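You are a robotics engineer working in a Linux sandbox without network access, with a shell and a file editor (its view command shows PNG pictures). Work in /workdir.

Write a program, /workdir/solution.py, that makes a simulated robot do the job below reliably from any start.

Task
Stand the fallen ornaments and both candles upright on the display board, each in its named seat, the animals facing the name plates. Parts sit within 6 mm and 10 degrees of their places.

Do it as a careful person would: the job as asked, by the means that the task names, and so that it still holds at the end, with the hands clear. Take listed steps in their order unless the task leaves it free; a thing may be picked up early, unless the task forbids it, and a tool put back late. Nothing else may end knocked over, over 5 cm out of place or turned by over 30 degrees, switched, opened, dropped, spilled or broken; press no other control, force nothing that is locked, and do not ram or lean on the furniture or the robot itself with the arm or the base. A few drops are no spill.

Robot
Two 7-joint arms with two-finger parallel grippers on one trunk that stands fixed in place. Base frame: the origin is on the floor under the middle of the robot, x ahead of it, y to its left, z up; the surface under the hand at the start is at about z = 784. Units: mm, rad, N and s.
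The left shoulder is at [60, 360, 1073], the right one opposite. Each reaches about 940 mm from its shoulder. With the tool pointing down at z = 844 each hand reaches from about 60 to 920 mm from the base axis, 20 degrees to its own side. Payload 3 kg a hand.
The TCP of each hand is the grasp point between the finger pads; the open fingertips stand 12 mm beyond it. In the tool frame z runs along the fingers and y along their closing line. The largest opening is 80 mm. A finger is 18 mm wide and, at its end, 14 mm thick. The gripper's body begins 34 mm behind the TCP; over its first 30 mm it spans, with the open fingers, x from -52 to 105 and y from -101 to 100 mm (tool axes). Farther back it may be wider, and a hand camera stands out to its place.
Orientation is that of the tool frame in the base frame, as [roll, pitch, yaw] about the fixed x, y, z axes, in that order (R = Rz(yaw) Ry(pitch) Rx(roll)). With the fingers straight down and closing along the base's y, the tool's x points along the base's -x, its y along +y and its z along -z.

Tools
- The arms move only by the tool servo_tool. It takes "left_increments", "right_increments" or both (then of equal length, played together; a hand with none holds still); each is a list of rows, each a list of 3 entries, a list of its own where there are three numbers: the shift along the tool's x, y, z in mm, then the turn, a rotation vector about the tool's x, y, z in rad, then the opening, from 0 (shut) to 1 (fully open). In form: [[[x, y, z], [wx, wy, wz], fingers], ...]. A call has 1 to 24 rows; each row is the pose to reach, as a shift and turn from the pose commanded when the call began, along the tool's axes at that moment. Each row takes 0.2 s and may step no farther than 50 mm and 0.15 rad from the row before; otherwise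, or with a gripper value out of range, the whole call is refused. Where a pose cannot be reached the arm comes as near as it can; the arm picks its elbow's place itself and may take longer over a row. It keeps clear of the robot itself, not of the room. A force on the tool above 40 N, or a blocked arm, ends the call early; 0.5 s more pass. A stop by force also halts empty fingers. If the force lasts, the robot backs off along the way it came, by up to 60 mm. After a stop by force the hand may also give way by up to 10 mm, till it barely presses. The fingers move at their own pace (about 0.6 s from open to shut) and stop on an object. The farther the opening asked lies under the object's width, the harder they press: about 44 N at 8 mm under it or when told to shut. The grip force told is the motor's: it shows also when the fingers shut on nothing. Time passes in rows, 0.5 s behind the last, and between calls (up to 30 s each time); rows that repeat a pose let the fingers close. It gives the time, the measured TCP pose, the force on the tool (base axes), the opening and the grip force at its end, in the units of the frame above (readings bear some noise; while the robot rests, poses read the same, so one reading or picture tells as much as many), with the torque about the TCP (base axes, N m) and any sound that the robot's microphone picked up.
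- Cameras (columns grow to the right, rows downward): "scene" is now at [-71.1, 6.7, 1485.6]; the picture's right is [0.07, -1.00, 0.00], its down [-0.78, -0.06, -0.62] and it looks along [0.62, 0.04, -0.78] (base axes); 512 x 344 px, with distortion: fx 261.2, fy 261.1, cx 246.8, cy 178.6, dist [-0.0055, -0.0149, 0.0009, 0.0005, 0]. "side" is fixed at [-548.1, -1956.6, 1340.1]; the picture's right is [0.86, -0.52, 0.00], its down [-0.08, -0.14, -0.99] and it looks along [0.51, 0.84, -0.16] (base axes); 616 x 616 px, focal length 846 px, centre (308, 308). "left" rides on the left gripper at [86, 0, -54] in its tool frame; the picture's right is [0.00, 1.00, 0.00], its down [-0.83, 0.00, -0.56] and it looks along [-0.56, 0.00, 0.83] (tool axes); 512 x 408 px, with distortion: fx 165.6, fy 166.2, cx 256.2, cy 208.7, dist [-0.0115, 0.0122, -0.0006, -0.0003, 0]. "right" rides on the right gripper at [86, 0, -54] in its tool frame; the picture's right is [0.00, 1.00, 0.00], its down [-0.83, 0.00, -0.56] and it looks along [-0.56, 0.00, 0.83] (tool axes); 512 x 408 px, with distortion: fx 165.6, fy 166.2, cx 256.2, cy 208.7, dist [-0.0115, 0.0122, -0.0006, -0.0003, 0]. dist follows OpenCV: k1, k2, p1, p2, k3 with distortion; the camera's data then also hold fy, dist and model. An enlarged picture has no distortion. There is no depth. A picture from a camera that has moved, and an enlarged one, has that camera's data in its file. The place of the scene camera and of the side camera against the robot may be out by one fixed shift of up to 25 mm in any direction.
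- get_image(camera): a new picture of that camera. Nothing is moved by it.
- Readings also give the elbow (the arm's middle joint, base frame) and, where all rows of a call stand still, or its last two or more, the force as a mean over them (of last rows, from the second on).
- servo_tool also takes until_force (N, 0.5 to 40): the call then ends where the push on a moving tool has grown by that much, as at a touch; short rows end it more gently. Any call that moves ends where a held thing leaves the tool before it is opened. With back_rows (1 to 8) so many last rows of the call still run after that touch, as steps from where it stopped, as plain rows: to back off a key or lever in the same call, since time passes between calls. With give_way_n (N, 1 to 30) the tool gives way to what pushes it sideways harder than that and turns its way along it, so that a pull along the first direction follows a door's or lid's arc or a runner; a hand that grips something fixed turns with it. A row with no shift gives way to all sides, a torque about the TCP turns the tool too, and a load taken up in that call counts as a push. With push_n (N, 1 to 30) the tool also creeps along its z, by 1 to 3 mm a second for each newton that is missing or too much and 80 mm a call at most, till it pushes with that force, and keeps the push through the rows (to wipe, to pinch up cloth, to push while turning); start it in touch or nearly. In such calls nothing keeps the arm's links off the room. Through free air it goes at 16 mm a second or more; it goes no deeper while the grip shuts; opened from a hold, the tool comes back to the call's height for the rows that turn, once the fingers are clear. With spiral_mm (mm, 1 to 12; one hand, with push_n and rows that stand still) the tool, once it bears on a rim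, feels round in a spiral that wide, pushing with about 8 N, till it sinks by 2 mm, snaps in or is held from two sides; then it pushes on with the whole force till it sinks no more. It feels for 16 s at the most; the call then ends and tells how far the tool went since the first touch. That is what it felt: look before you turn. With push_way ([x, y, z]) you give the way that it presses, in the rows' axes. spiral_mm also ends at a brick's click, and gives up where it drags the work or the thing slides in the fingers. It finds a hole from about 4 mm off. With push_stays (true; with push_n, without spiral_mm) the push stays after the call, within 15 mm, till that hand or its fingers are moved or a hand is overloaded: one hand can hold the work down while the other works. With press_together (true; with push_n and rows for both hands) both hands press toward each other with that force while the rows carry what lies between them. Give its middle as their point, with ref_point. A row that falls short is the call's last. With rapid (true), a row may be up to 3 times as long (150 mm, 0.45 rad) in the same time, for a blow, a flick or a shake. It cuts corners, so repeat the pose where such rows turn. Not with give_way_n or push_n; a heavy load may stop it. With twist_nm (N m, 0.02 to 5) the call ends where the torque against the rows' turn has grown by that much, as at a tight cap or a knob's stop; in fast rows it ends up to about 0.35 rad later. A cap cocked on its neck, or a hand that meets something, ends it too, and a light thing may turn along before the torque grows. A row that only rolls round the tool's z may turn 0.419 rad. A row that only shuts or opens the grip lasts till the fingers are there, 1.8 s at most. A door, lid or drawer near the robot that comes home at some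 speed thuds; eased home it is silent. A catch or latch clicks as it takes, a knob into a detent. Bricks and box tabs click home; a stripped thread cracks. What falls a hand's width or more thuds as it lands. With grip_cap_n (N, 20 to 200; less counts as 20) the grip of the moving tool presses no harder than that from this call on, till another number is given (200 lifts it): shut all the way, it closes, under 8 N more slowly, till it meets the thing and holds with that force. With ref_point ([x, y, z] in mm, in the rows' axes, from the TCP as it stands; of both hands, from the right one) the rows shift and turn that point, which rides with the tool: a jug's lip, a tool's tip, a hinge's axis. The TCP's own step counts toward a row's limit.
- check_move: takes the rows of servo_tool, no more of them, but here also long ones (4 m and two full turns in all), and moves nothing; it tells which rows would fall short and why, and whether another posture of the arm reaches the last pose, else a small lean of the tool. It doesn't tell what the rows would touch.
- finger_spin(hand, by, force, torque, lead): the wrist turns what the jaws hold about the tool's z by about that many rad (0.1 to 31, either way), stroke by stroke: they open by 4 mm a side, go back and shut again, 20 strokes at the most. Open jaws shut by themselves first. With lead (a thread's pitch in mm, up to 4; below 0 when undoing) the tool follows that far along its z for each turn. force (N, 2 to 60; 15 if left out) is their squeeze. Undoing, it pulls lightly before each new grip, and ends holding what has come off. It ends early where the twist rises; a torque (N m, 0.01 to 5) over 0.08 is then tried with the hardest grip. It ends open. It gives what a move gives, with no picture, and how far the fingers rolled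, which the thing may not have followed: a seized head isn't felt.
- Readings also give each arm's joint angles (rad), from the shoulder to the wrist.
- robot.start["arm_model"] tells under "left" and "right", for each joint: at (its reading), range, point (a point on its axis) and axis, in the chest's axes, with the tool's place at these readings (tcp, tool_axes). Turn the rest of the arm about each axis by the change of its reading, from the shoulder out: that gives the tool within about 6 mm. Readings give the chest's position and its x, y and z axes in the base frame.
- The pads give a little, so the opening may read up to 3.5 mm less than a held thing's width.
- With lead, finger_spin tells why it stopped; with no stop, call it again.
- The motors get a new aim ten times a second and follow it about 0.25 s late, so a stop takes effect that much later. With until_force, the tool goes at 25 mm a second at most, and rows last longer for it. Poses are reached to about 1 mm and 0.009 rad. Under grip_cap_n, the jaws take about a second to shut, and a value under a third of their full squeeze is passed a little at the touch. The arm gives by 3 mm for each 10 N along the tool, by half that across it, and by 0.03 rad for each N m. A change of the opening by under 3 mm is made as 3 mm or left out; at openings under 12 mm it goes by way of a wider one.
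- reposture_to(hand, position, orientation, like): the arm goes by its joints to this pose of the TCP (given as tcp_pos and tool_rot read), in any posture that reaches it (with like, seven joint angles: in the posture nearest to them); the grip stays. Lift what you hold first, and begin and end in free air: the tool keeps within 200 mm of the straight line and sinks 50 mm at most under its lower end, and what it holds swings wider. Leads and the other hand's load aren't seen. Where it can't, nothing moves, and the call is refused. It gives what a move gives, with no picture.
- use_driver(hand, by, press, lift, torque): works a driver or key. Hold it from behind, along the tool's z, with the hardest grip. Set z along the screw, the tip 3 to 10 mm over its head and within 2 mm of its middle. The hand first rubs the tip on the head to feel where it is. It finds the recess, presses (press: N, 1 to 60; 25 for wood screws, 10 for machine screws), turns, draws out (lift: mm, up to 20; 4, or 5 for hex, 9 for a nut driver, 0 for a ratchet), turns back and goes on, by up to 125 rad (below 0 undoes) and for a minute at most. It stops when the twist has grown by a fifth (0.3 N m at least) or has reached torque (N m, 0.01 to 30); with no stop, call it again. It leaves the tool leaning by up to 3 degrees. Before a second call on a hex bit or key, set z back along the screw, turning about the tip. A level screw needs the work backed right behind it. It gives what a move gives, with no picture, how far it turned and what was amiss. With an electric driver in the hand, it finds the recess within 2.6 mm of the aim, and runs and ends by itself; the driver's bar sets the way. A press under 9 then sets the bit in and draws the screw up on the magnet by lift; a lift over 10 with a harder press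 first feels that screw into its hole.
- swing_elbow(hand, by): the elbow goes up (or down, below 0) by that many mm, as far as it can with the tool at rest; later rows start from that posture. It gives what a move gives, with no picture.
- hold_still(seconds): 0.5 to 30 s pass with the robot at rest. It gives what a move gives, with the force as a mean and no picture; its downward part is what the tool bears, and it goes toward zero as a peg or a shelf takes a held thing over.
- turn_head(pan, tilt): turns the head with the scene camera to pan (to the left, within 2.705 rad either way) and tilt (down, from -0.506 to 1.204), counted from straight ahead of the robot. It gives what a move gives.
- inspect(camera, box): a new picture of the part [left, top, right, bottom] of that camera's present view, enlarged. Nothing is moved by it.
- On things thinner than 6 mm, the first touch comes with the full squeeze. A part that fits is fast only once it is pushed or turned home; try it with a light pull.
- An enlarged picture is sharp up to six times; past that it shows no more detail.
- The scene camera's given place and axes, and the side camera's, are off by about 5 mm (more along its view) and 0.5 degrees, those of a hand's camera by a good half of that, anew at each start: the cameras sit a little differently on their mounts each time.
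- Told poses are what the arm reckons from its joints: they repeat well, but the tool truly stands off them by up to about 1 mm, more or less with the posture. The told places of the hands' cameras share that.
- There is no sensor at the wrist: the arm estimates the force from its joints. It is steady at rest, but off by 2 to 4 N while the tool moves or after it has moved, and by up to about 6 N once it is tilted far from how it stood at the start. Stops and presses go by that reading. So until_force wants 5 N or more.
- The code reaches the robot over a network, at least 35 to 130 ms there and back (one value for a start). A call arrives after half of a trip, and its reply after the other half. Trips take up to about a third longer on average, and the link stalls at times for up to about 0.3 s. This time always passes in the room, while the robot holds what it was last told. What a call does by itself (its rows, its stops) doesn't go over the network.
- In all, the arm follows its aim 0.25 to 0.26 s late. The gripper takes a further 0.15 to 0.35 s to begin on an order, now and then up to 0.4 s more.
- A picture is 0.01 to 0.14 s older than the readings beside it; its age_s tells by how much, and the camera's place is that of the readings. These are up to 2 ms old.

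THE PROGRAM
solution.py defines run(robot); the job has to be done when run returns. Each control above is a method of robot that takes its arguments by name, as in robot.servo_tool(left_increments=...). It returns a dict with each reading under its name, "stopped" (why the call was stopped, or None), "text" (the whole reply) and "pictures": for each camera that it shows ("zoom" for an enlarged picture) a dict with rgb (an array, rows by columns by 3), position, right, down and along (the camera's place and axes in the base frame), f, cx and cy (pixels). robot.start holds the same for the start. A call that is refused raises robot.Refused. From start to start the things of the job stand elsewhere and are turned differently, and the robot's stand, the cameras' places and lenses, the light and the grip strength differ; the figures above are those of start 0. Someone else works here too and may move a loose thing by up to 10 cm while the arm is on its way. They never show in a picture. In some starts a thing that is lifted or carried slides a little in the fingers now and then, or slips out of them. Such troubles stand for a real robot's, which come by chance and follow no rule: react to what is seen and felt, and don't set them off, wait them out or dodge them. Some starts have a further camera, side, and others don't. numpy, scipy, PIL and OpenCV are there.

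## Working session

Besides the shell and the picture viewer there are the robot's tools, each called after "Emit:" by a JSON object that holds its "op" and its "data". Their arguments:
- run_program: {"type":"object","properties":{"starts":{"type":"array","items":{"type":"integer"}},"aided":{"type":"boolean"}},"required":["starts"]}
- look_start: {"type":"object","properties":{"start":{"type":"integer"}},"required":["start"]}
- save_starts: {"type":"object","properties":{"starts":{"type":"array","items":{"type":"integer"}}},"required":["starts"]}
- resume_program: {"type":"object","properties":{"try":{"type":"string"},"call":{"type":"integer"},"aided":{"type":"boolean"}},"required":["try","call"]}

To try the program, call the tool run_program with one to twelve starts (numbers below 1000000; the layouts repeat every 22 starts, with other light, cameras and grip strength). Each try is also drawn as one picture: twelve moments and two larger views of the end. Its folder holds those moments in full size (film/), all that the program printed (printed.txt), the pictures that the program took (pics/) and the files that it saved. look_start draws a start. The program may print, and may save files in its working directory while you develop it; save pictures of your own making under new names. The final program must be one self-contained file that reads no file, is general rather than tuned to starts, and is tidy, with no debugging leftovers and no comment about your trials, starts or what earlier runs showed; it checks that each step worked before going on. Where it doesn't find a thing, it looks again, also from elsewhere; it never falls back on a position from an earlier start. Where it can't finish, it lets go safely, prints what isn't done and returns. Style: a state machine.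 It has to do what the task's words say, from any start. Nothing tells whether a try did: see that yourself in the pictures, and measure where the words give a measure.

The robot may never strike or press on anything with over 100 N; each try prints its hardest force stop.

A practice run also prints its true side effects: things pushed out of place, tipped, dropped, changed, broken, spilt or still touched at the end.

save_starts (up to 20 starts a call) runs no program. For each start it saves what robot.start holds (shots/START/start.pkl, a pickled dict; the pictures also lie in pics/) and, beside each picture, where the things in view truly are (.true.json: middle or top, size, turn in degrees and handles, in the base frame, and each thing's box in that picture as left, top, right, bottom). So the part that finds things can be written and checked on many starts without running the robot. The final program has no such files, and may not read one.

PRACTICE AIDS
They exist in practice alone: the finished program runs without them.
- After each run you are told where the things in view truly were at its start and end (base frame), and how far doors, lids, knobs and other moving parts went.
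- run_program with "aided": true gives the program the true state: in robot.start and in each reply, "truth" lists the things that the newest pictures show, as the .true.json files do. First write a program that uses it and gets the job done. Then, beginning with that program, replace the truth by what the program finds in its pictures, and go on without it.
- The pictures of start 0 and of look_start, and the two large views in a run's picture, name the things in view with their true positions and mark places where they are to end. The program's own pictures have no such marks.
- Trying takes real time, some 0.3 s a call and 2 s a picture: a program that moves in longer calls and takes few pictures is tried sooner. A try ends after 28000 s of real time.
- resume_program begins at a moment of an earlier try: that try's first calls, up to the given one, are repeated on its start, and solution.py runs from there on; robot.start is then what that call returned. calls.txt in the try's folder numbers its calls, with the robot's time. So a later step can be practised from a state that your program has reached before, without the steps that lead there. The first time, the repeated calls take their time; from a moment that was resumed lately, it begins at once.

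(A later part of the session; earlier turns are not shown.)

View /workdir/viz/m.png

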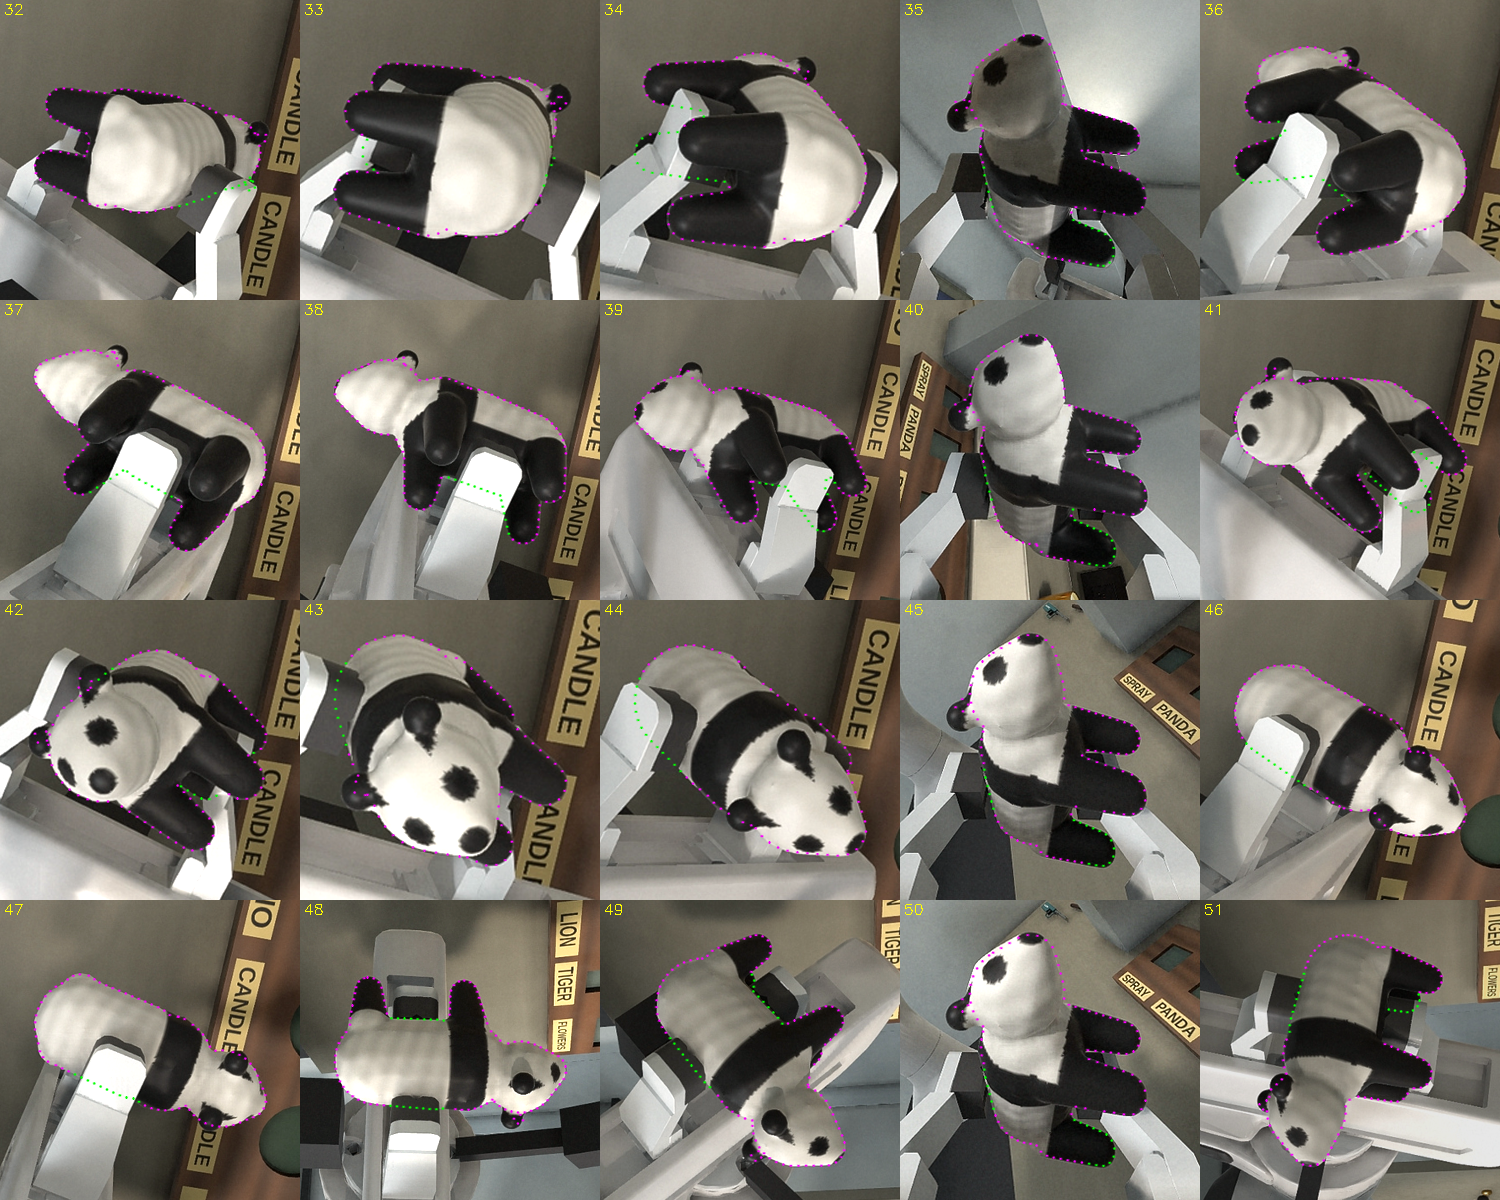

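```bash
cd /workdir && sed -i 's/(41.8, 8.1, 53.1, 3.3)/(38.5, 10.2, 54.0, 4.2)/' /tmp/p1.py && cat dev/bundle.py /tmp/p1.py > /tmp/p2.py && tools/run.sh /tmp/p2.py panda 019_start13 "(4,5)" | tail -13;  tools/run.sh /tmp/p2.py lion 020_start13 "(3,4)" | tail -13
```

```text
1.2 2619 median 0.14 within .6 0.92
soles [-18.49  19.8 ] [1.29 0.88]
footprint [-23.82 -15.52] [25.13 15.52] [48.95 31.04]
gauge [-0.64  0.   -1.09  0.   -0.63  0.  ]
        ("white", ONE, [(-15.0, 0, 33.6, 16.6), (6.9, 0, 34.4, 17.2)]),
        ("black", ONE, [(17.8, 0, 35.0, 16.9)]),
        ("white", ONE, [(39.0, 0, 40.0, 13.6), (50.7, 0, 36.4, 6.8)]),
        ("black", PAIR, [(36.1, 10.6, 52.0, 3.9)]),
        ("black", PAIR, [(-19.0, 10.2, 24.5, 7.5), (-19.2, 10.1, 5.3, 5.3)]),
        ("black", PAIR, [(19.0, 10.0, 26.0, 7.6), (19.1, 10.1, 5.4, 5.4)]),
        ("black", ONE, [(-11.8, 0, 27.0, 9.8), (12.2, 0, 27.3, 9.7)]),
size [-31.63 -17.74  -0.  ] [57.44 17.74 55.95]
agreement [0.78 0.74 0.86 0.79 0.93 0.94 0.91 0.9  0.77 0.75 0.82 0.78 0.75 0.78 0.86 0.72 0.67 0.82 0.77 0.87 0.76 0.77 0.73 0.76 0.76 0.84]
1.2 2772 median 0.26 within .6 0.81
1.2 2732 median 0.26 within .6 0.8
soles [-21.64  21.69] [0.9  0.56]
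footprint [-25.89 -12.85] [25.88 12.85] [51.77 25.7 ]
gauge [ 0.01  0.   -0.73  0.   -0.45  0.  ]
        ("ochre", ONE, [(-19.5, 0, 37.0, 11.5), (17.1, 0, 37.0, 13.3)]),
        ("brown", ONE, [(31.8, 0, 44.5, 16.0)]),
        ("ochre", ONE, [(42.5, 0, 46.4, 9.6), (52.3, 0, 41.7, 5.6)]),
        ("ochre", PAIR, [(-21.3, 8.4, 29.9, 6.1), (-21.7, 8.6, 4.2, 4.2)]),
        ("ochre", PAIR, [(22.8, 8.3, 28.9, 6.0), (21.7, 8.6, 4.2, 4.2)]),
        ("ochre", ONE, [(-32.6, 0, 39.1, 0.9), (-42.0, 0, 21.2, 2.3)]),
size [-44.36 -16.04  -0.  ] [57.92 16.04 60.53]
agreement [0.84 0.84 0.76 0.96 0.74 0.78 0.74 0.84 0.91 0.9  0.92 0.92 0.89 0.92 0.87 0.87 0.73 0.7  0.74 0.74 0.77 0.73 0.76 0.76 0.69 0.73]
```

View /workdir/viz/m.png

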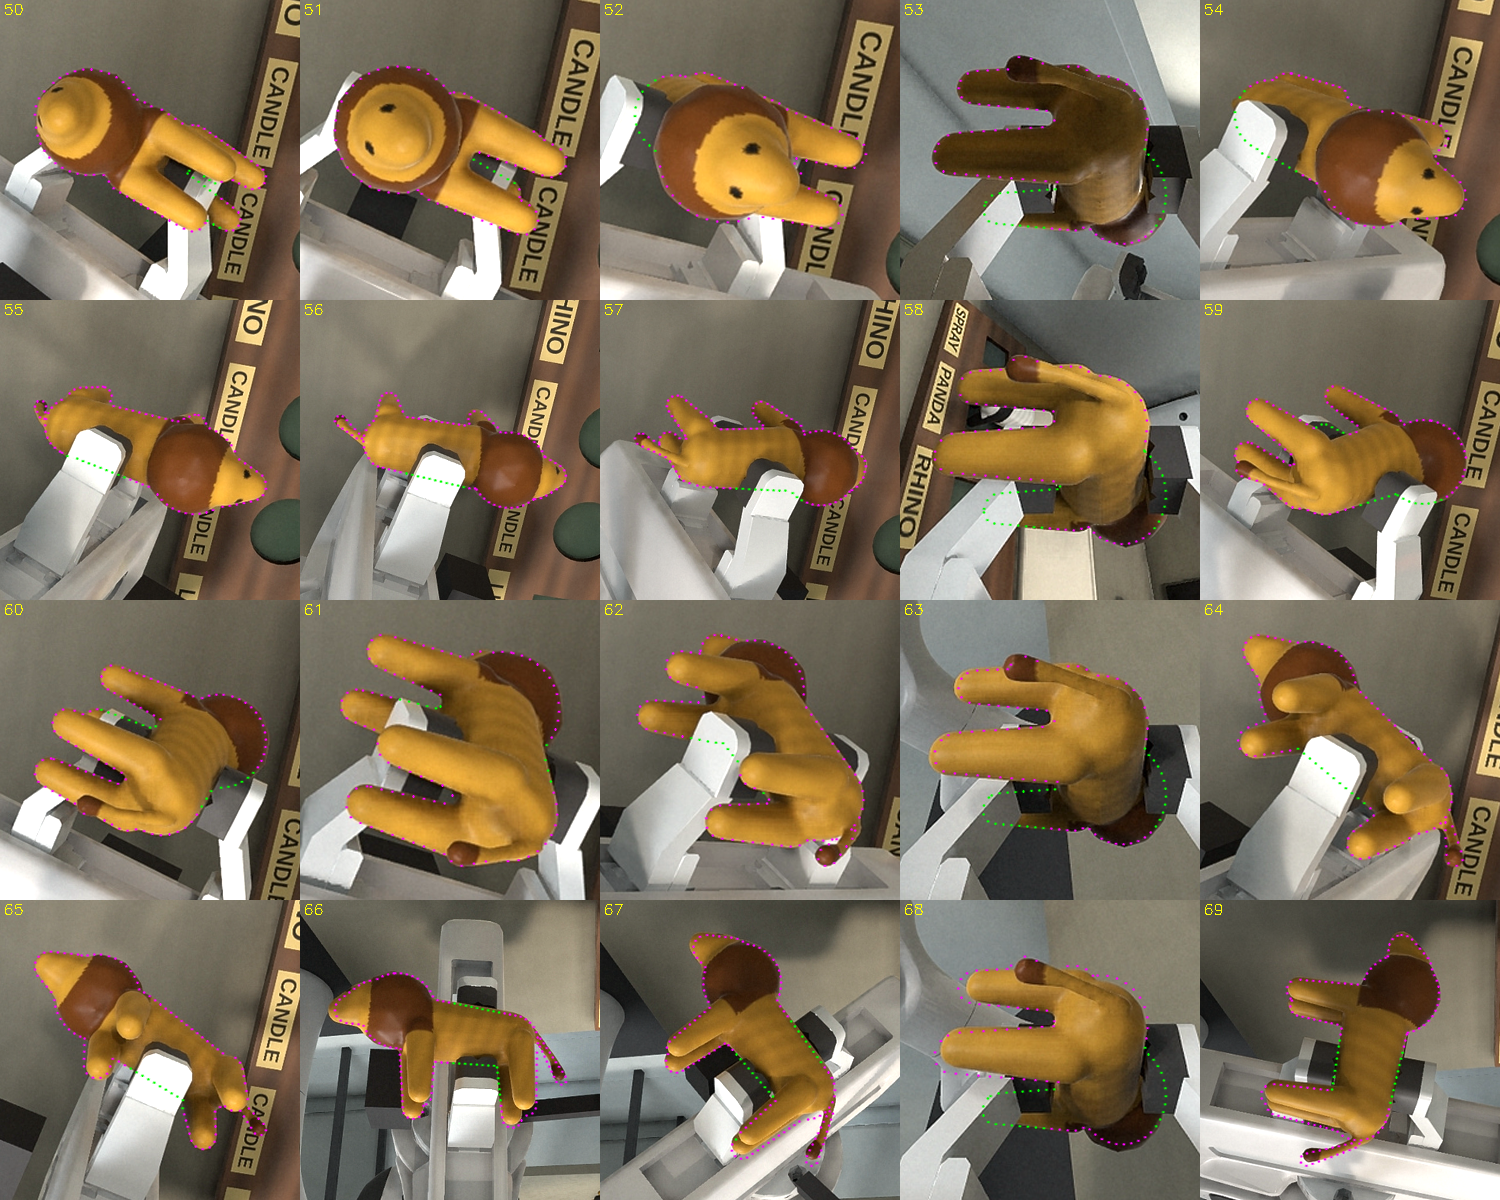

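```bash
cd /workdir && sed -i 's/\[\[(v,held(v)) for v in V\]\]/[[(v,held(v)) for v in V[a:b]] for a,b in ((0,5),(5,10),(10,16),(16,21),(21,26))]/' /tmp/p1.py && echo "print(np.array([six(inverse(v.rec['hands'][[h for h in HANDS if v.rec['hands'][h][3]][0]][0])@f).round(1) for v,f in VF[1::4]]))" >> /tmp/p1.py && cat dev/bundle.py /tmp/p1.py > /tmp/p2.py && tools/run.sh /tmp/p2.py panda 019_start13 "(4,5)" | tail -20;  tools/run.sh /tmp/p2.py lion 020_start13 "(3,4)" | tail -20
```

```text
1.2 2641 median 0.14 within .6 0.92
soles [-18.87  19.41] [1.69 0.86]
footprint [-24.26 -15.49] [24.68 15.49] [48.94 30.98]
gauge [-0.18  0.   -1.28  0.   -1.24  0.  ]
        ("white", ONE, [(-15.0, 0, 33.5, 16.6), (6.9, 0, 34.6, 17.1)]),
        ("black", ONE, [(17.7, 0, 35.0, 16.9)]),
        ("white", ONE, [(38.9, 0, 40.0, 13.6), (50.7, 0, 36.4, 6.7)]),
        ("black", PAIR, [(36.0, 10.7, 52.0, 3.9)]),
        ("black", PAIR, [(-19.0, 10.2, 24.1, 7.5), (-19.2, 10.1, 5.3, 5.3)]),
        ("black", PAIR, [(19.0, 10.0, 25.8, 7.6), (19.1, 10.1, 5.4, 5.4)]),
        ("black", ONE, [(-11.6, 0, 26.7, 9.8), (12.4, 0, 27.2, 9.7)]),
size [-31.65 -17.67  -0.  ] [57.37 17.67 55.9 ]
agreement [0.78 0.73 0.85 0.79 0.94 0.94 0.92 0.9  0.78 0.75 0.81 0.78 0.75 0.78 0.85 0.72 0.67 0.82 0.75 0.87 0.76 0.77 0.74 0.75 0.77 0.83]
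[[-0.3 33.2 -2.5 75.3  1.4  1.5]
 [-0.2 33.1 -2.6 75.2  1.3  1.7]
 [-0.2 33.2 -2.7 75.2  1.3  1.7]
 [ 0.3 32.7 -3.  75.4  1.4  1.6]
 [-0.4 33.1 -2.3 75.5  1.5  1.7]
 [ 0.4 33.9 -3.  75.1  1.4  1.8]
 [-0.2 33.1 -3.  75.1  1.4  1.8]]
1.2 2895 median 0.14 within .6 0.95
1.2 2913 median 0.14 within .6 0.95
soles [-21.03  21.45] [0.89 0.76]
footprint [-25.25 -12.83] [25.65 12.83] [50.9  25.66]
gauge [-0.2   0.   -0.83  0.   -0.17  0.  ]
        ("ochre", ONE, [(-19.2, 0, 36.7, 11.4), (19.1, 0, 36.8, 13.4)]),
        ("brown", ONE, [(31.3, 0, 44.8, 16.1)]),
        ("ochre", ONE, [(43.2, 0, 45.8, 9.6), (53.3, 0, 41.9, 5.1)]),
        ("ochre", PAIR, [(-21.1, 8.5, 29.6, 6.1), (-21.2, 8.6, 4.2, 4.2)]),
        ("ochre", PAIR, [(21.2, 8.6, 29.4, 6.0), (21.2, 8.6, 4.2, 4.2)]),
        ("ochre", ONE, [(-33.8, 0, 39.2, 0.3), (-41.6, 0, 20.9, 2.4)]),
size [-43.97 -16.05  -0.  ] [58.44 16.05 60.85]
agreement [0.85 0.84 0.8  0.98 0.83 0.83 0.78 0.86 0.95 0.9  0.93 0.94 0.92 0.97 0.91 0.93 0.9  0.88 0.97 0.91 0.89 0.95 0.89 0.88 0.95 0.89]
[[   0.6  -36.7    6.3   90.1  -11.7 -179.9]
 [   1.2  -36.9    6.4   90.2  -11.8 -179.6]
 [   0.9  -36.8    6.1   90.2  -11.8 -179.6]
 [   1.1  -37.2    5.6   90.   -11.7 -179.7]
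 [  -3.6  -36.5    9.9   93.1  -10.3 -178.4]
 [  -3.3  -36.     9.6   93.4  -10.1 -178.2]
 [  -3.   -36.3   10.1   93.4  -10.1 -178.2]]
```

```bash
cd /workdir && cat > /tmp/p1.py <<'EOF'
name='rhino'
P=[     ("slate", ONE, [(-17.2, 0, 36.9, 16.2), (19.1, 0, 37.1, 17.3)]),
        ("slate", ONE, [(31.8, 0, 36.5, 12.6), (54.1, 0, 28.8, 7.4)]),
        ("slate", ONE, [(56.8, 0, 34.9, 3.4), (62.8, 0, 48.7, 0.9)]),
        ("slate", PAIR, [(36.2, 6.5, 50.7, 1.8)]),
        ("slate", PAIR, [(-19.9, 11.0, 30.6, 8.5), (-20.1, 11.1, 6.3, 5.8)]),
        ("slate", PAIR, [(19.9, 10.9, 31.0, 8.6), (20.0, 11.1, 6.3, 5.8)]),
        ("slate", ONE, [(-33.1, 0, 42.2, 2.0), (-37.2, 0, 28.3, 1.8)])]
parts=[(c,k,np.array(s,float)) for c,k,s in P]; groups=[]
for run in ('024_start0','024_start2','018_start0','017_start0'):
    d=load_rec(run); I=[i for i,r in enumerate(d['views']) if r.get('fitted',(0,))[0]==name]
    for a,b in zip(I[::2],I[1::2]): groups.append([(d['view'](i),d['views'][i]['fitted'][1]) for i in (a,b) if d['views'][i]['cam']!='scene'])
    print(run,len(I))
parts,VF=bundle(name,parts,groups,reaches=(4,3,2,1.5,1.5,1.2,1.2)); parts,VF=regauge(parts,VF,(4,5)); report(name,parts,VF)
EOF
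cat dev/bundle.py /tmp/p1.py > /tmp/p2.py && tools/run.sh /tmp/p2.py
```

```text
024_start0 8
024_start2 8Traceback (most recent call last):
  File "/tmp/all_1991.py", line 2349, in <module>
    d=load_rec(run); I=[i for i,r in enumerate(d['views']) if r.get('fitted',(0,))[0]==name]
  File "/tmp/all_1991.py", line 2242, in load_rec
    d=pickle.load(open(glob.glob(f'/workdir/runs/{run}*/rec.pkl')[0],'rb')); cams={n:OffCam(n) for n in('left','right','scene')}
                       ~~~~~~~~~~~~~~~~~~~~~~~~~~~~~~~~~~~~~~~~~~^^^
IndexError: list index out of range
```

```bash
cd /workdir && sed -i "s/,'018_start0','017_start0'//" /tmp/p1.py && cat dev/bundle.py /tmp/p1.py > /tmp/p2.py && tools/run.sh /tmp/p2.py; tools/brief.sh 024_start0 | grep -E "lower|sits|grip " | head -50
```

```text
024_start0 8
024_start2 8
4 1632 median 0.54 within .6 0.55
3 1597 median 0.23 within .6 0.81
2 1597 median 0.2 within .6 0.86
1.5 1589 median 0.18 within .6 0.88
1.5 1586 median 0.17 within .6 0.9
1.2 1589 median 0.17 within .6 0.91
1.2 1587 median 0.17 within .6 0.91
soles [-19.96  20.18] [1.07 1.04]
footprint [-26.13 -17.62] [25.99 17.62] [52.12 35.24]
gauge [ 0.07  0.   -1.06  0.   -0.04  0.  ]
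        ("slate", ONE, [(-18.0, 0, 36.1, 16.4), (18.9, 0, 36.6, 17.8)]),
        ("slate", ONE, [(31.2, 0, 36.1, 13.1), (55.2, 0, 27.4, 7.3)]),
        ("slate", ONE, [(57.5, 0, 33.6, 3.4), (63.2, 0, 48.0, 0.8)]),
        ("slate", PAIR, [(36.9, 8.2, 48.4, 0.1)]),
        ("slate", PAIR, [(-19.7, 10.9, 26.3, 8.6), (-19.9, 11.5, 6.2, 6.2)]),
        ("slate", PAIR, [(20.6, 10.5, 28.9, 8.6), (20.2, 11.1, 5.8, 5.8)]),
        ("slate", ONE, [(-33.3, 0, 41.2, 2.3), (-38.2, 0, 26.4, 1.1)]),
size [-39.3  -19.51  -0.  ] [64.05 19.51 54.39]
agreement [0.76 0.9  0.82 0.95 0.85 0.95 0.85 0.93 0.8  0.78 0.78 0.94 0.77 0.92 0.77 0.92]
 locate flowers [31, 30] [0.83 0.75] moved [1.74 1.86] err[-103.2 66.4 -61.1] tilt 84/84 yaw -13/-104.0
 plan flowers right shift cost 0.9 [ 648. -256. 837. 180. 6. 166.] at [-22. 0. 30.] lean 90 w 63
 locate flowers [32, 31, 30] [0.81 0.79 0.7 ] moved [0.68 0.53] err[-103.6 66.8 -60.8] tilt 84/84 yaw -10/-104.0
 grip 62.4 62.9 44.2 [0.1, 2.2, 3.0]
shift flowers call 57 view 33 t 90 real 93
recover flowers call 62 view 33 t 101 real 104
 grip 33.1 33.6 44.2 [0.3, 0.3, 1.4]
 grip 34.7 34.2 44.0 [-2.6, 0.2, 2.0]
 lower 2.9 [ 1.6 0.3 -2.4 0.2 -0. 0.2] [-0.1, 1.7, 1.8]
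 sits True [ 0.9 -0.1 2.8 -0.6 -2.3 -0.1] err[0.5 0.5 2.2] tilt 2/1 yaw 180/179.0
 sits True [-1.4 2.2 0.8 2.5 0.2 -1.3] err[0.6 0. 0.6] tilt 3/0 yaw 179/179.0
 grip 30.8 33.9 43.7 [-0.3, 0.2, 0.8]
 grip 37.8 39.0 43.2 [-3.7, 2.6, 4.8]
 lower 1.3 [ 0.4 -0. -1.2 -0.2 0. 0. ] [-1.5, 0.4, 5.4]
 sits True [ 0.5 -0.7 1.6 -1.3 -0.6 -0.2] err[0.8 0.3 0.5] tilt 1/0 yaw 180/180.0
 sits True [0.1 0.8 1.5 1.1 0.1 0. ] err[ 0.7 -0. 0.3] tilt 1/0 yaw 180/180.0
 grip 25.4 26.0 43.9 [-0.8, -1.5, 3.2]
 grip 30.0 30.0 43.5 [2.6, -0.1, 0.1]
 lower 0.4 [ 0.3 -0. -0.3 0.1 -0.1 -0.1] [-1.1, 1.4, 2.5]
 sits True [-0.8 -0.4 1. -0.1 0.1 0.1] err[ 0.8 -0.9 0. ] tilt 0/0 yaw -180/-180.0
 sits True [-0. -0.2 0.8 -0.5 -0.1 0.2] err[-0.9 -1.4 -0.1] tilt 1/0 yaw -180/-180.0
 grip 34.3 35.2 44.6 [0.7, 0.3, 2.5]
 lower -0.2 [-0.1 -0.2 0.4 0.1 -0.3 0.1] [-2.1, -1.7, 2.9]
 grip 33.9 35.2 44.6 [0.1, -0.4, 2.9]
 lower 0.2 [ 0.4 -0.1 -0.2 -0.3 -0.1 0.2] [-0.5, -0.7, 0.9]
 sits True [-0.9 -0.5 0.2 0.2 0.4 1.8] err[ 0.9 2.3 -0.5] tilt 1/1 yaw 2/179.0
 sits True [-1. -1.8 1.8 0. -0.2 -0.9] err[0.1 0.3 1.1] tilt 0/0 yaw -1/179.0
 grip 50.7 49.8 44.0 [-0.6, 1.8, 2.2]
 lower 1.7 [-0.4 -0.7 -1.7 0.1 0.1 -0.1] [-1.2, 0.9, 2.3]
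 sits True [ 1.3 -0.6 1.7 -0.4 -0.5 0. ] err[-0.6 -0.8 0.9] tilt 1/1 yaw -60/-97.0
 sits True [ 1.3 -0.4 1.8 0.3 -0.3 0. ] err[ 0.2 -1. 1. ] tilt 0/0 yaw -60/-97.0
 locate flowers [117, 116] [0.91 0.75] moved [1.91 1.1 ] err[-104.1 65.3 -59.9] tilt 85/84 yaw -2/-104.0
 plan flowers right shift cost 1.4 [ 632. -297. 839. 179. 5. 167.] at [-22. 0. 30.] lean 90 w 63
 locate flowers [118, 117, 116] [0.74 0.81 0.66] moved [0.91 0.49] err[-104.3 66.1 -60.3] tilt 86/84 yaw -4/-104.0
 grip 62.4 62.9 43.7 [0.7, 1.7, 1.3]
shift flowers call 348 view 119 t 574 real 617
recover flowers call 353 view 119 t 583 real 626
 locate flowers [125, 124] [0.84 0.56] moved [2.57 1.49] err[-103.3 66.1 -61.4] tilt 84/84 yaw -11/-103.0
 grip 30.4 27.9 44.0 [-0.4, 1.8, 0.0]
 lower 0.3 [-0.2 0. -0.3 0.1 -0.1 -0. ] [-0.9, 0.4, 1.6]
 grip 30.4 27.9 44.1 [-0.6, 0.5, 3.3]
 grip 32.8 32.0 44.2 [0.7, -0.1, 1.0]
 lower 0.7 [-0.2 -0.7 -0.8 0. 0.1 0.3] [0.1, 1.3, 0.9]
 sits True [-0.3 -0.9 1.4 -0.2 1.2 -0.3] err[ 0.2 -1.9 -3.4] tilt 1/5 yaw 180/-180.0
 sits True [ 1.9 -2.3 0.8 2.6 2.8 -0.2] err[-1.8 -1.2 -2.2] tilt 4/4 yaw 180/-179.0
 locate flowers [199, 198] [0.86 0.6 ] moved [0.36 0.26] err[-103.1 65.8 -61.4] tilt 84/84 yaw -11/-103.0
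 locate flowers [203, 202] [0.88 0.59] moved [0.67 0.08] err[-103. 66.2 -60.9] tilt 84/84 yaw -10/-103.0
 plan flowers right seat cost 5.9 [ 623. -325. 840. 180. 0. 166.] at [-26. 0. 25.] lean 84 w 60
 locate flowers [204, 203, 202] [0.72 0.8 0.6 ] moved [1.33 0.39] err[-104.3 66.2 -60.7] tilt 84/84 yaw -7/-103.0
 grip 61.2 60.1 44.7 [-1.6, 0.9, 2.0]
```

```bash
cd /workdir && python3 - <<'EOF'
s=open('src/35_shapes.py').read()
a=s.index('    "lion": Shape(['); b=s.index('    "tiger": Shape(')
s=s[:a]+'''    "lion": Shape([
        ("ochre", ONE, [(-19.2, 0, 36.7, 11.4), (19.1, 0, 36.8, 13.4)]),
        ("brown", ONE, [(31.3, 0, 44.8, 16.1)]),
        ("ochre", ONE, [(43.2, 0, 45.8, 9.6), (53.3, 0, 41.9, 5.1)]),
        ("ochre", PAIR, [(-21.1, 8.5, 29.6, 6.1), (-21.2, 8.6, 4.2, 4.2)]),
        ("ochre", PAIR, [(21.2, 8.6, 29.4, 6.0), (21.2, 8.6, 4.2, 4.2)]),
        ("ochre", ONE, [(-30.6, 0, 41.5, 1.6), (-41.6, 0, 20.9, 2.4)])],
        "ochre", SIDE_RESTS, animal_grips((0, 37), (21, 33))),
    "panda": Shape([
        ("white", ONE, [(-15.0, 0, 33.5, 16.6), (6.9, 0, 34.6, 17.1)]),
        ("black", ONE, [(17.7, 0, 35.0, 16.9)]),
        ("white", ONE, [(38.9, 0, 40.0, 13.6), (50.7, 0, 36.4, 6.7)]),
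        ("black", PAIR, [(36.0, 10.7, 52.0, 3.9)]),
        ("black", PAIR, [(-19.0, 10.2, 24.1, 7.5), (-19.2, 10.1, 5.3, 5.3)]),
        ("black", PAIR, [(19.0, 10.0, 25.8, 7.6), (19.1, 10.1, 5.4, 5.4)]),
        ("black", ONE, [(-11.6, 0, 26.7, 9.8), (12.4, 0, 27.2, 9.7)])],
        "black", SIDE_RESTS, animal_grips((0, 34), (18.5, 33))),
    "rhino": Shape([
        ("slate", ONE, [(-18.0, 0, 36.1, 16.4), (18.9, 0, 36.6, 17.8)]),
        ("slate", ONE, [(31.2, 0, 36.1, 13.1), (55.2, 0, 27.4, 7.3)]),
        ("slate", ONE, [(57.5, 0, 33.6, 3.4), (63.2, 0, 48.0, 0.8)]),
        ("slate", PAIR, [(36.3, 6.8, 49.6, 1.8)]),
        ("slate", PAIR, [(-19.8, 10.8, 27.5, 8.6), (-20.0, 11.2, 6.0, 6.0)]),
        ("slate", PAIR, [(20.3, 10.7, 28.9, 8.6), (20.1, 11.2, 6.0, 6.0)]),
        ("slate", ONE, [(-33.3, 0, 41.2, 2.3), (-38.0, 0, 26.4, 1.5)])],
        "slate", SIDE_RESTS, animal_grips((0, 36), (20, 33))),
'''+s[b:]
open('src/35_shapes.py','w').write(s)
EOF
cat > /tmp/p1.py <<'EOF'
import collections
for n,s in SHAPES.items():
    G=s.grasps; print(n,len(G),'balls',len(s.balls),collections.Counter(('flank' if abs(g.tool[1,1])>.99 else 'other',round(g.width)) for g in G).most_common(8))
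EOF
tools/run.sh /tmp/p1.py; cat /tmp/play.py | tail -5; python3 - <<'EOF'
import json,glob
for n in range(22):
    T={}
    for f in glob.glob(f'/workdir/shots/{n}/pics/*.true.json'):
        for t in json.load(open(f))['things']: T[t['name'],t.get('tilt',0)<10]=t
    by=T['display board',True]['centre'][1]
    print(n,by,' '.join(f"{k[0].split()[-1][:4]}{'U' if k[1] else ''}({t['centre'][0]-518:.0f},{t['centre'][1]-by:.0f},{t['yaw']:.0f})" for k,t in sorted(T.items()) if any(x in k[0] for x in('toy','gold','spray','flower','fresh')) and 'yaw' in t))
EOF
```

```text
lion 756 balls 45 [(('other', 26), 360), (('other', 25), 272), (('flank', 26), 38), (('flank', 32), 36), (('flank', 31), 18), (('flank', 25), 6), (('flank', 30), 4), (('other', 34), 4)]
panda 480 balls 37 [(('other', 34), 140), (('flank', 34), 84), (('other', 35), 68), (('flank', 35), 52), (('other', 43), 24), (('other', 40), 24), (('other', 44), 20), (('other', 37), 20)]
rhino 419 balls 46 [(('other', 35), 192), (('flank', 39), 56), (('flank', 35), 49), (('other', 42), 22), (('other', 45), 20), (('other', 39), 16), (('other', 43), 16), (('other', 41), 12)]
tiger 760 balls 91 [(('other', 28), 597), (('flank', 34), 58), (('other', 29), 38), (('flank', 27), 36), (('other', 31), 12), (('other', 30), 4), (('other', 34), 4), (('other', 36), 4)]
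candle 168 balls 80 [(('other', 50), 120), (('other', 49), 44), (('other', 58), 2), (('other', 60), 2)]
spray 111 balls 88 [(('other', 35), 111)]
flowers 92 balls 142 [(('flank', 60), 16), (('flank', 63), 14), (('other', 60), 12), (('other', 63), 11), (('flank', 66), 8), (('flank', 71), 8), (('other', 66), 6), (('other', 65), 4)]
        if r.purpose=='pass':
            g=o.takes.grasp; s+=f" -> at{g.tool[:3,3].round()} lean{g.lean:.0f} pc{partners(t.shape,r.grasp)[0][0]:.1f} c{o.cost:.1f}"; o=plan_seating(r.hand.other,t,g)
        print('  ',t.name,s,f'on{o.cost:.1f} {time.time()-t0:.1f}s'); t.pose,t.seat=o.place,o.seat
    print('undone',[t.name for t in c.things if not t.seat])
for n in map(int,sys.argv[1:]): play(n); sys.stdout.flush()
0 -35.0 pot(245,-290,-104) cand(316,163,-79) candU(277,-3,-87) bott(160,152,-84) lion(156,263,7) pand(160,36,-1) rhin(162,-81,-170) tige(340,-101,158)
1 65.0 pot(245,-290,-104) cand(322,142,-89) candU(295,32,-61) bott(155,149,-86) lion(155,261,5) pand(152,34,-3) rhin(150,-84,-172) tige(334,-80,171)
2 65.0 pot(245,-290,-104) cand(304,165,-84) candU(298,16,-113) bott(163,148,-84) lion(160,260,6) pand(162,33,-1) rhin(163,-85,-171) tige(333,-87,164)
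3 65.0 pot(245,-290,-104) cand(315,142,-86) candU(291,-2,-107) bott(161,125,-85) lion(159,237,6) pand(159,10,-2) rhin(159,-108,-171) tige(334,-111,165)
4 65.0 pot(245,-290,-104) cand(305,141,-110) candU(312,51,-69) bott(157,122,-84) lion(153,234,7) pand(157,7,-1) rhin(159,-110,-170) tige(344,-89,156)
5 65.0 pot(245,-290,-104) cand(323,173,-116) candU(280,0,-94) bott(159,120,-84) lion(156,232,6) pand(159,5,-1) rhin(160,-113,-171) tige(351,-94,165)
6 65.0 pot(245,-290,-104) cand(306,97,-88) candU(294,14,-52) bott(156,126,-85) lion(154,238,6) pand(154,10,-2) rhin(153,-107,-172) tige(337,-89,174)
7 65.0 pot(245,-290,-104) cand(294,136,-95) candU(303,24,-62) bott(160,146,-84) lion(156,257,7) pand(160,30,-1) rhin(162,-87,-170) tige(337,-91,148)
8 65.0 pot(245,-290,-104) cand(282,138,-98) candU(280,8,-65) bott(155,140,-86) lion(154,252,5) pand(152,25,-3) rhin(150,-93,-172) tige(352,-101,157)
9 65.0 pot(245,-290,-104) cand(298,106,-53) candU(297,14,-92) bott(156,126,-85) lion(154,237,6) pand(154,10,-2) rhin(153,-107,-172) tige(333,-110,159)
10 65.0 pot(245,-290,-104) cand(316,136,-110) candU(302,47,-51) bott(156,147,-86) lion(155,259,5) pand(152,32,-3) rhin(150,-85,-172) tige(345,-93,175)
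11 65.0 pot(245,-290,-104) cand(284,175,-54) candU(295,2,-100) bott(156,126,-85) lion(154,237,6) pand(154,10,-2) rhin(153,-107,-172) tige(342,-111,169)
12 -85.0 fresU(359,250,-89) pot(245,-290,-104) cand(295,89,-55) candU(274,6,-85) bott(156,126,-85) lion(154,237,6) pand(154,10,-2) rhin(153,-107,-172) tige(345,-96,155)
13 -85.0 fresU(381,304,-80) pot(245,-290,-104) cand(307,175,-53) candU(279,20,-86) bott(158,158,-84) lion(155,270,6) pand(158,43,-1) rhin(159,-74,-171) tige(334,-72,168)
14 65.0 pot(245,-290,-104) cand(297,197,-74) candU(299,44,-73) bott(161,132,-86) lion(161,244,5) pand(157,17,-3) rhin(154,-100,-173) tige(346,-95,154)
15 65.0 pot(245,-290,-104) cand(288,156,-82) candU(283,43,-96) bott(156,126,-85) lion(154,237,6) pand(154,10,-2) rhin(153,-107,-172) tige(339,-56,174)
16 65.0 pot(245,-290,-104) cand(306,134,-89) candU(298,10,-74) bott(156,126,-85) lion(154,237,6) pand(154,10,-2) rhin(153,-107,-172) tige(334,-117,171)
17 65.0 pot(245,-290,-104) cand(321,84,-82) candU(293,-2,-82) bott(163,133,-86) lion(163,245,5) pand(159,18,-3) rhin(156,-99,-173) tige(342,-100,162)
18 15.0 pot(245,-290,-104) cand(318,131,-91) candU(274,43,-86) bott(156,126,-85) lion(154,237,6) pand(154,10,-2) rhin(153,-107,-172) tige(354,-102,167)
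19 115.0 pot(245,-290,-104) cand(288,123,-84) candU(275,42,-89) bott(164,123,-85) lion(163,235,6) pand(162,8,-2) rhin(161,-110,-172) tige(335,-101,168)
20 -85.0 pot(245,-290,-104) cand(305,149,-65) candU(268,23,-86) bott(156,126,-85) lion(154,237,6) pand(154,10,-2) rhin(153,-107,-172) tige(339,-99,163)
21 65.0 pot(245,-290,-104) cand(310,178,-49) candU(281,51,-87) bott(156,126,-85) lion(154,237,6) pand(154,10,-2) rhin(153,-107,-172) tige(350,-90,154)
```

```bash
cd /workdir && cat > /tmp/p1.py <<'EOF'
ims=[]
for run in ('024_start0','024_start2'):
    d=load_rec(run); print(run,six(d['board']))
    for i,r in enumerate(d['views']):
        if r['freshener'] is not None: print(' fresh',apply(inverse(d['board']),r['freshener'][:3,3])); break
    S=set()
    for r in d['views']:
        for t in r['truth'] or (): 
            if t['name'] not in S and 'toy' not in t['name']: S.add(t['name']); print('   ',t['name'],t['centre'],t.get('size'),t.get('yaw'))
    I=[i for i,(c,t) in enumerate(d['tags']) if c!='scene' and ('candle' in t or 'tiger' in t) and t.startswith(('choose','pick'))]; print([(i,)+d['tags'][i] for i in I])
EOF
tools/run.sh /tmp/p1.py; ls runs/024_start0 runs/024_start0/film | head -40
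```

```text
024_start0 [518.09 -35.06 800.38   0.    -0.01  -0.04]
 fresh [303.89 265.28 -17.  ]
    room spray bottle [678.0, 117.0, 806.0] [36.0, 36.0, 108.0] -84.0
    gold candle [834.0, 128.0, 809.0] [51.0, 51.0, 62.0] -79.0
    artificial flower pot [763.0, -325.0, 877.0] [278.0, 215.0, 326.0] -104.0
    lighter trigger [472.0, 793.0, 794.0] None None
    gas lighter [475.0, 762.0, 794.0] [235.0, 43.0, 20.0] -90.0
    candle snuffer [537.0, 608.0, 802.0] [204.0, 27.0, 36.0] -88.0
    display board [518.0, -35.0, 792.0] [680.0, 130.0, 17.0] -90.0
    sponge [615.0, 760.0, 800.0] None None
    flat tray [677.0, 56.0, 788.0] [460.0, 140.0, 9.0] -89.0
    air freshener lid [802.0, 232.0, 892.0] None None
    air freshener [822.0, 232.0, 890.0] [83.0, 68.0, 212.0] -91.0
    socket switch [941.0, -47.0, 854.0] None None
    small spray bottle [750.0, 550.0, 896.0] [99.0, 52.0, 225.0] -60.0
    small spray bottle trigger [735.0, 576.0, 964.0] None None
    water bottle [890.0, 515.0, 890.0] [64.0, 64.0, 213.0] -80.0
    refill can [670.0, 650.0, 854.0] [52.0, 52.0, 141.0] -80.0
[(102, 'right', 'pick candle'), (130, 'right', 'pick tiger'), (144, 'left', 'pick tiger')]
024_start2 [518.07  65.02 800.75  -0.01   0.    -0.08]
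 fresh [326. 270. -17.]
    room spray bottle [681.0, 213.0, 806.0] [36.0, 36.0, 108.0] -84.0
    gold candle [822.0, 230.0, 809.0] [51.0, 51.0, 62.0] -84.0
    artificial flower pot [763.0, -225.0, 877.0] [278.0, 215.0, 326.0] -104.0
    lighter trigger [472.0, 893.0, 794.0] None None
    display board [518.0, 65.0, 792.0] [680.0, 130.0, 17.0] -90.0
    candle snuffer [537.0, 708.0, 802.0] [204.0, 27.0, 36.0] -88.0
    gas lighter [475.0, 862.0, 794.0] [235.0, 43.0, 20.0] -90.0
    flat tray [680.0, 152.0, 788.0] [460.0, 140.0, 9.0] -89.0
    air freshener lid [840.0, 321.0, 892.0] None None
    air freshener lid catch [847.0, 329.0, 992.0] None None
    refill can [857.0, 338.0, 867.0] [52.0, 52.0, 141.0] -34.0
    air freshener [853.0, 336.0, 890.0] [83.0, 68.0, 212.0] -40.0
    socket switch [941.0, 53.0, 854.0] None None
    small spray bottle [750.0, 650.0, 896.0] [99.0, 52.0, 225.0] -60.0
    small spray bottle trigger [735.0, 676.0, 964.0] None None
    lid [890.0, 615.0, 994.0] [32.0, 32.0, 13.0] -80.0
    water bottle [890.0, 615.0, 890.0] [64.0, 64.0, 213.0] -80.0
[(91, 'left', 'pick candle'), (105, 'left', 'pick candle'), (151, 'left', 'pick tiger'), (163, 'left', 'pick tiger'), (164, 'left', 'pick tiger'), (218, 'left', 'pick tiger')]
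runs/024_start0:
calls.txt
film
film.png
log.txt
pics
printed.txt
rec.pkl
solution.py

runs/024_start0/film:
00_0s.png
01_40s.png
02_92s.png
03_131s.png
04_186s.png
05_258s.png
06_397s.png
07_550s.png
08_679s.png
09_796s.png
10_983s.png
11_1098s.png
```

View /workdir/runs/024_start0/film.png

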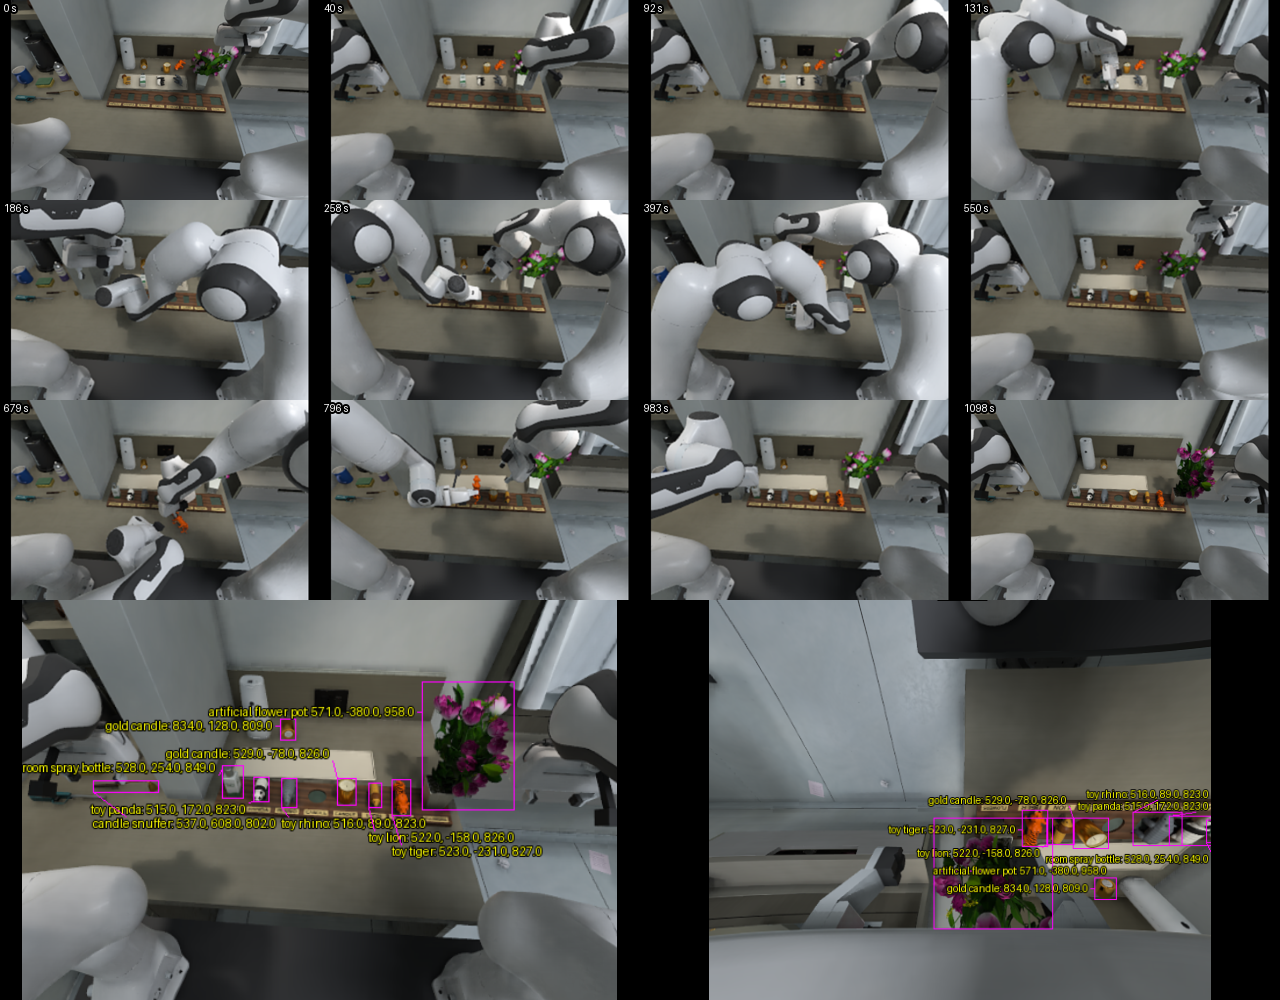

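```bash
cd /workdir && cat > solution.py <<'EOF'
import pickle
def run(robot):
    robot.servo_tool(right_increments=[[[20*k,0,0],[0,0,0],1] for k in range(1,10)])
    out=[]
    for pan in (0.35,):
        robot.turn_head(pan=pan,tilt=0.75)
        r=robot.inspect(camera='scene',box=[128,60,384,232])
        out.append(r)
        for t in r['truth']:
            if t['name'] in('air freshener','display board','socket switch'): print(t['name'],t['centre'],t.get('yaw'))
    pickle.dump(out,open('look.pkl','wb'))
EOF
(tools/run.sh /tmp/play.py 0 1 4 5 7 8 14 17 21 > /tmp/play.txt 2>&1 &)
```

```text
(no output)
```

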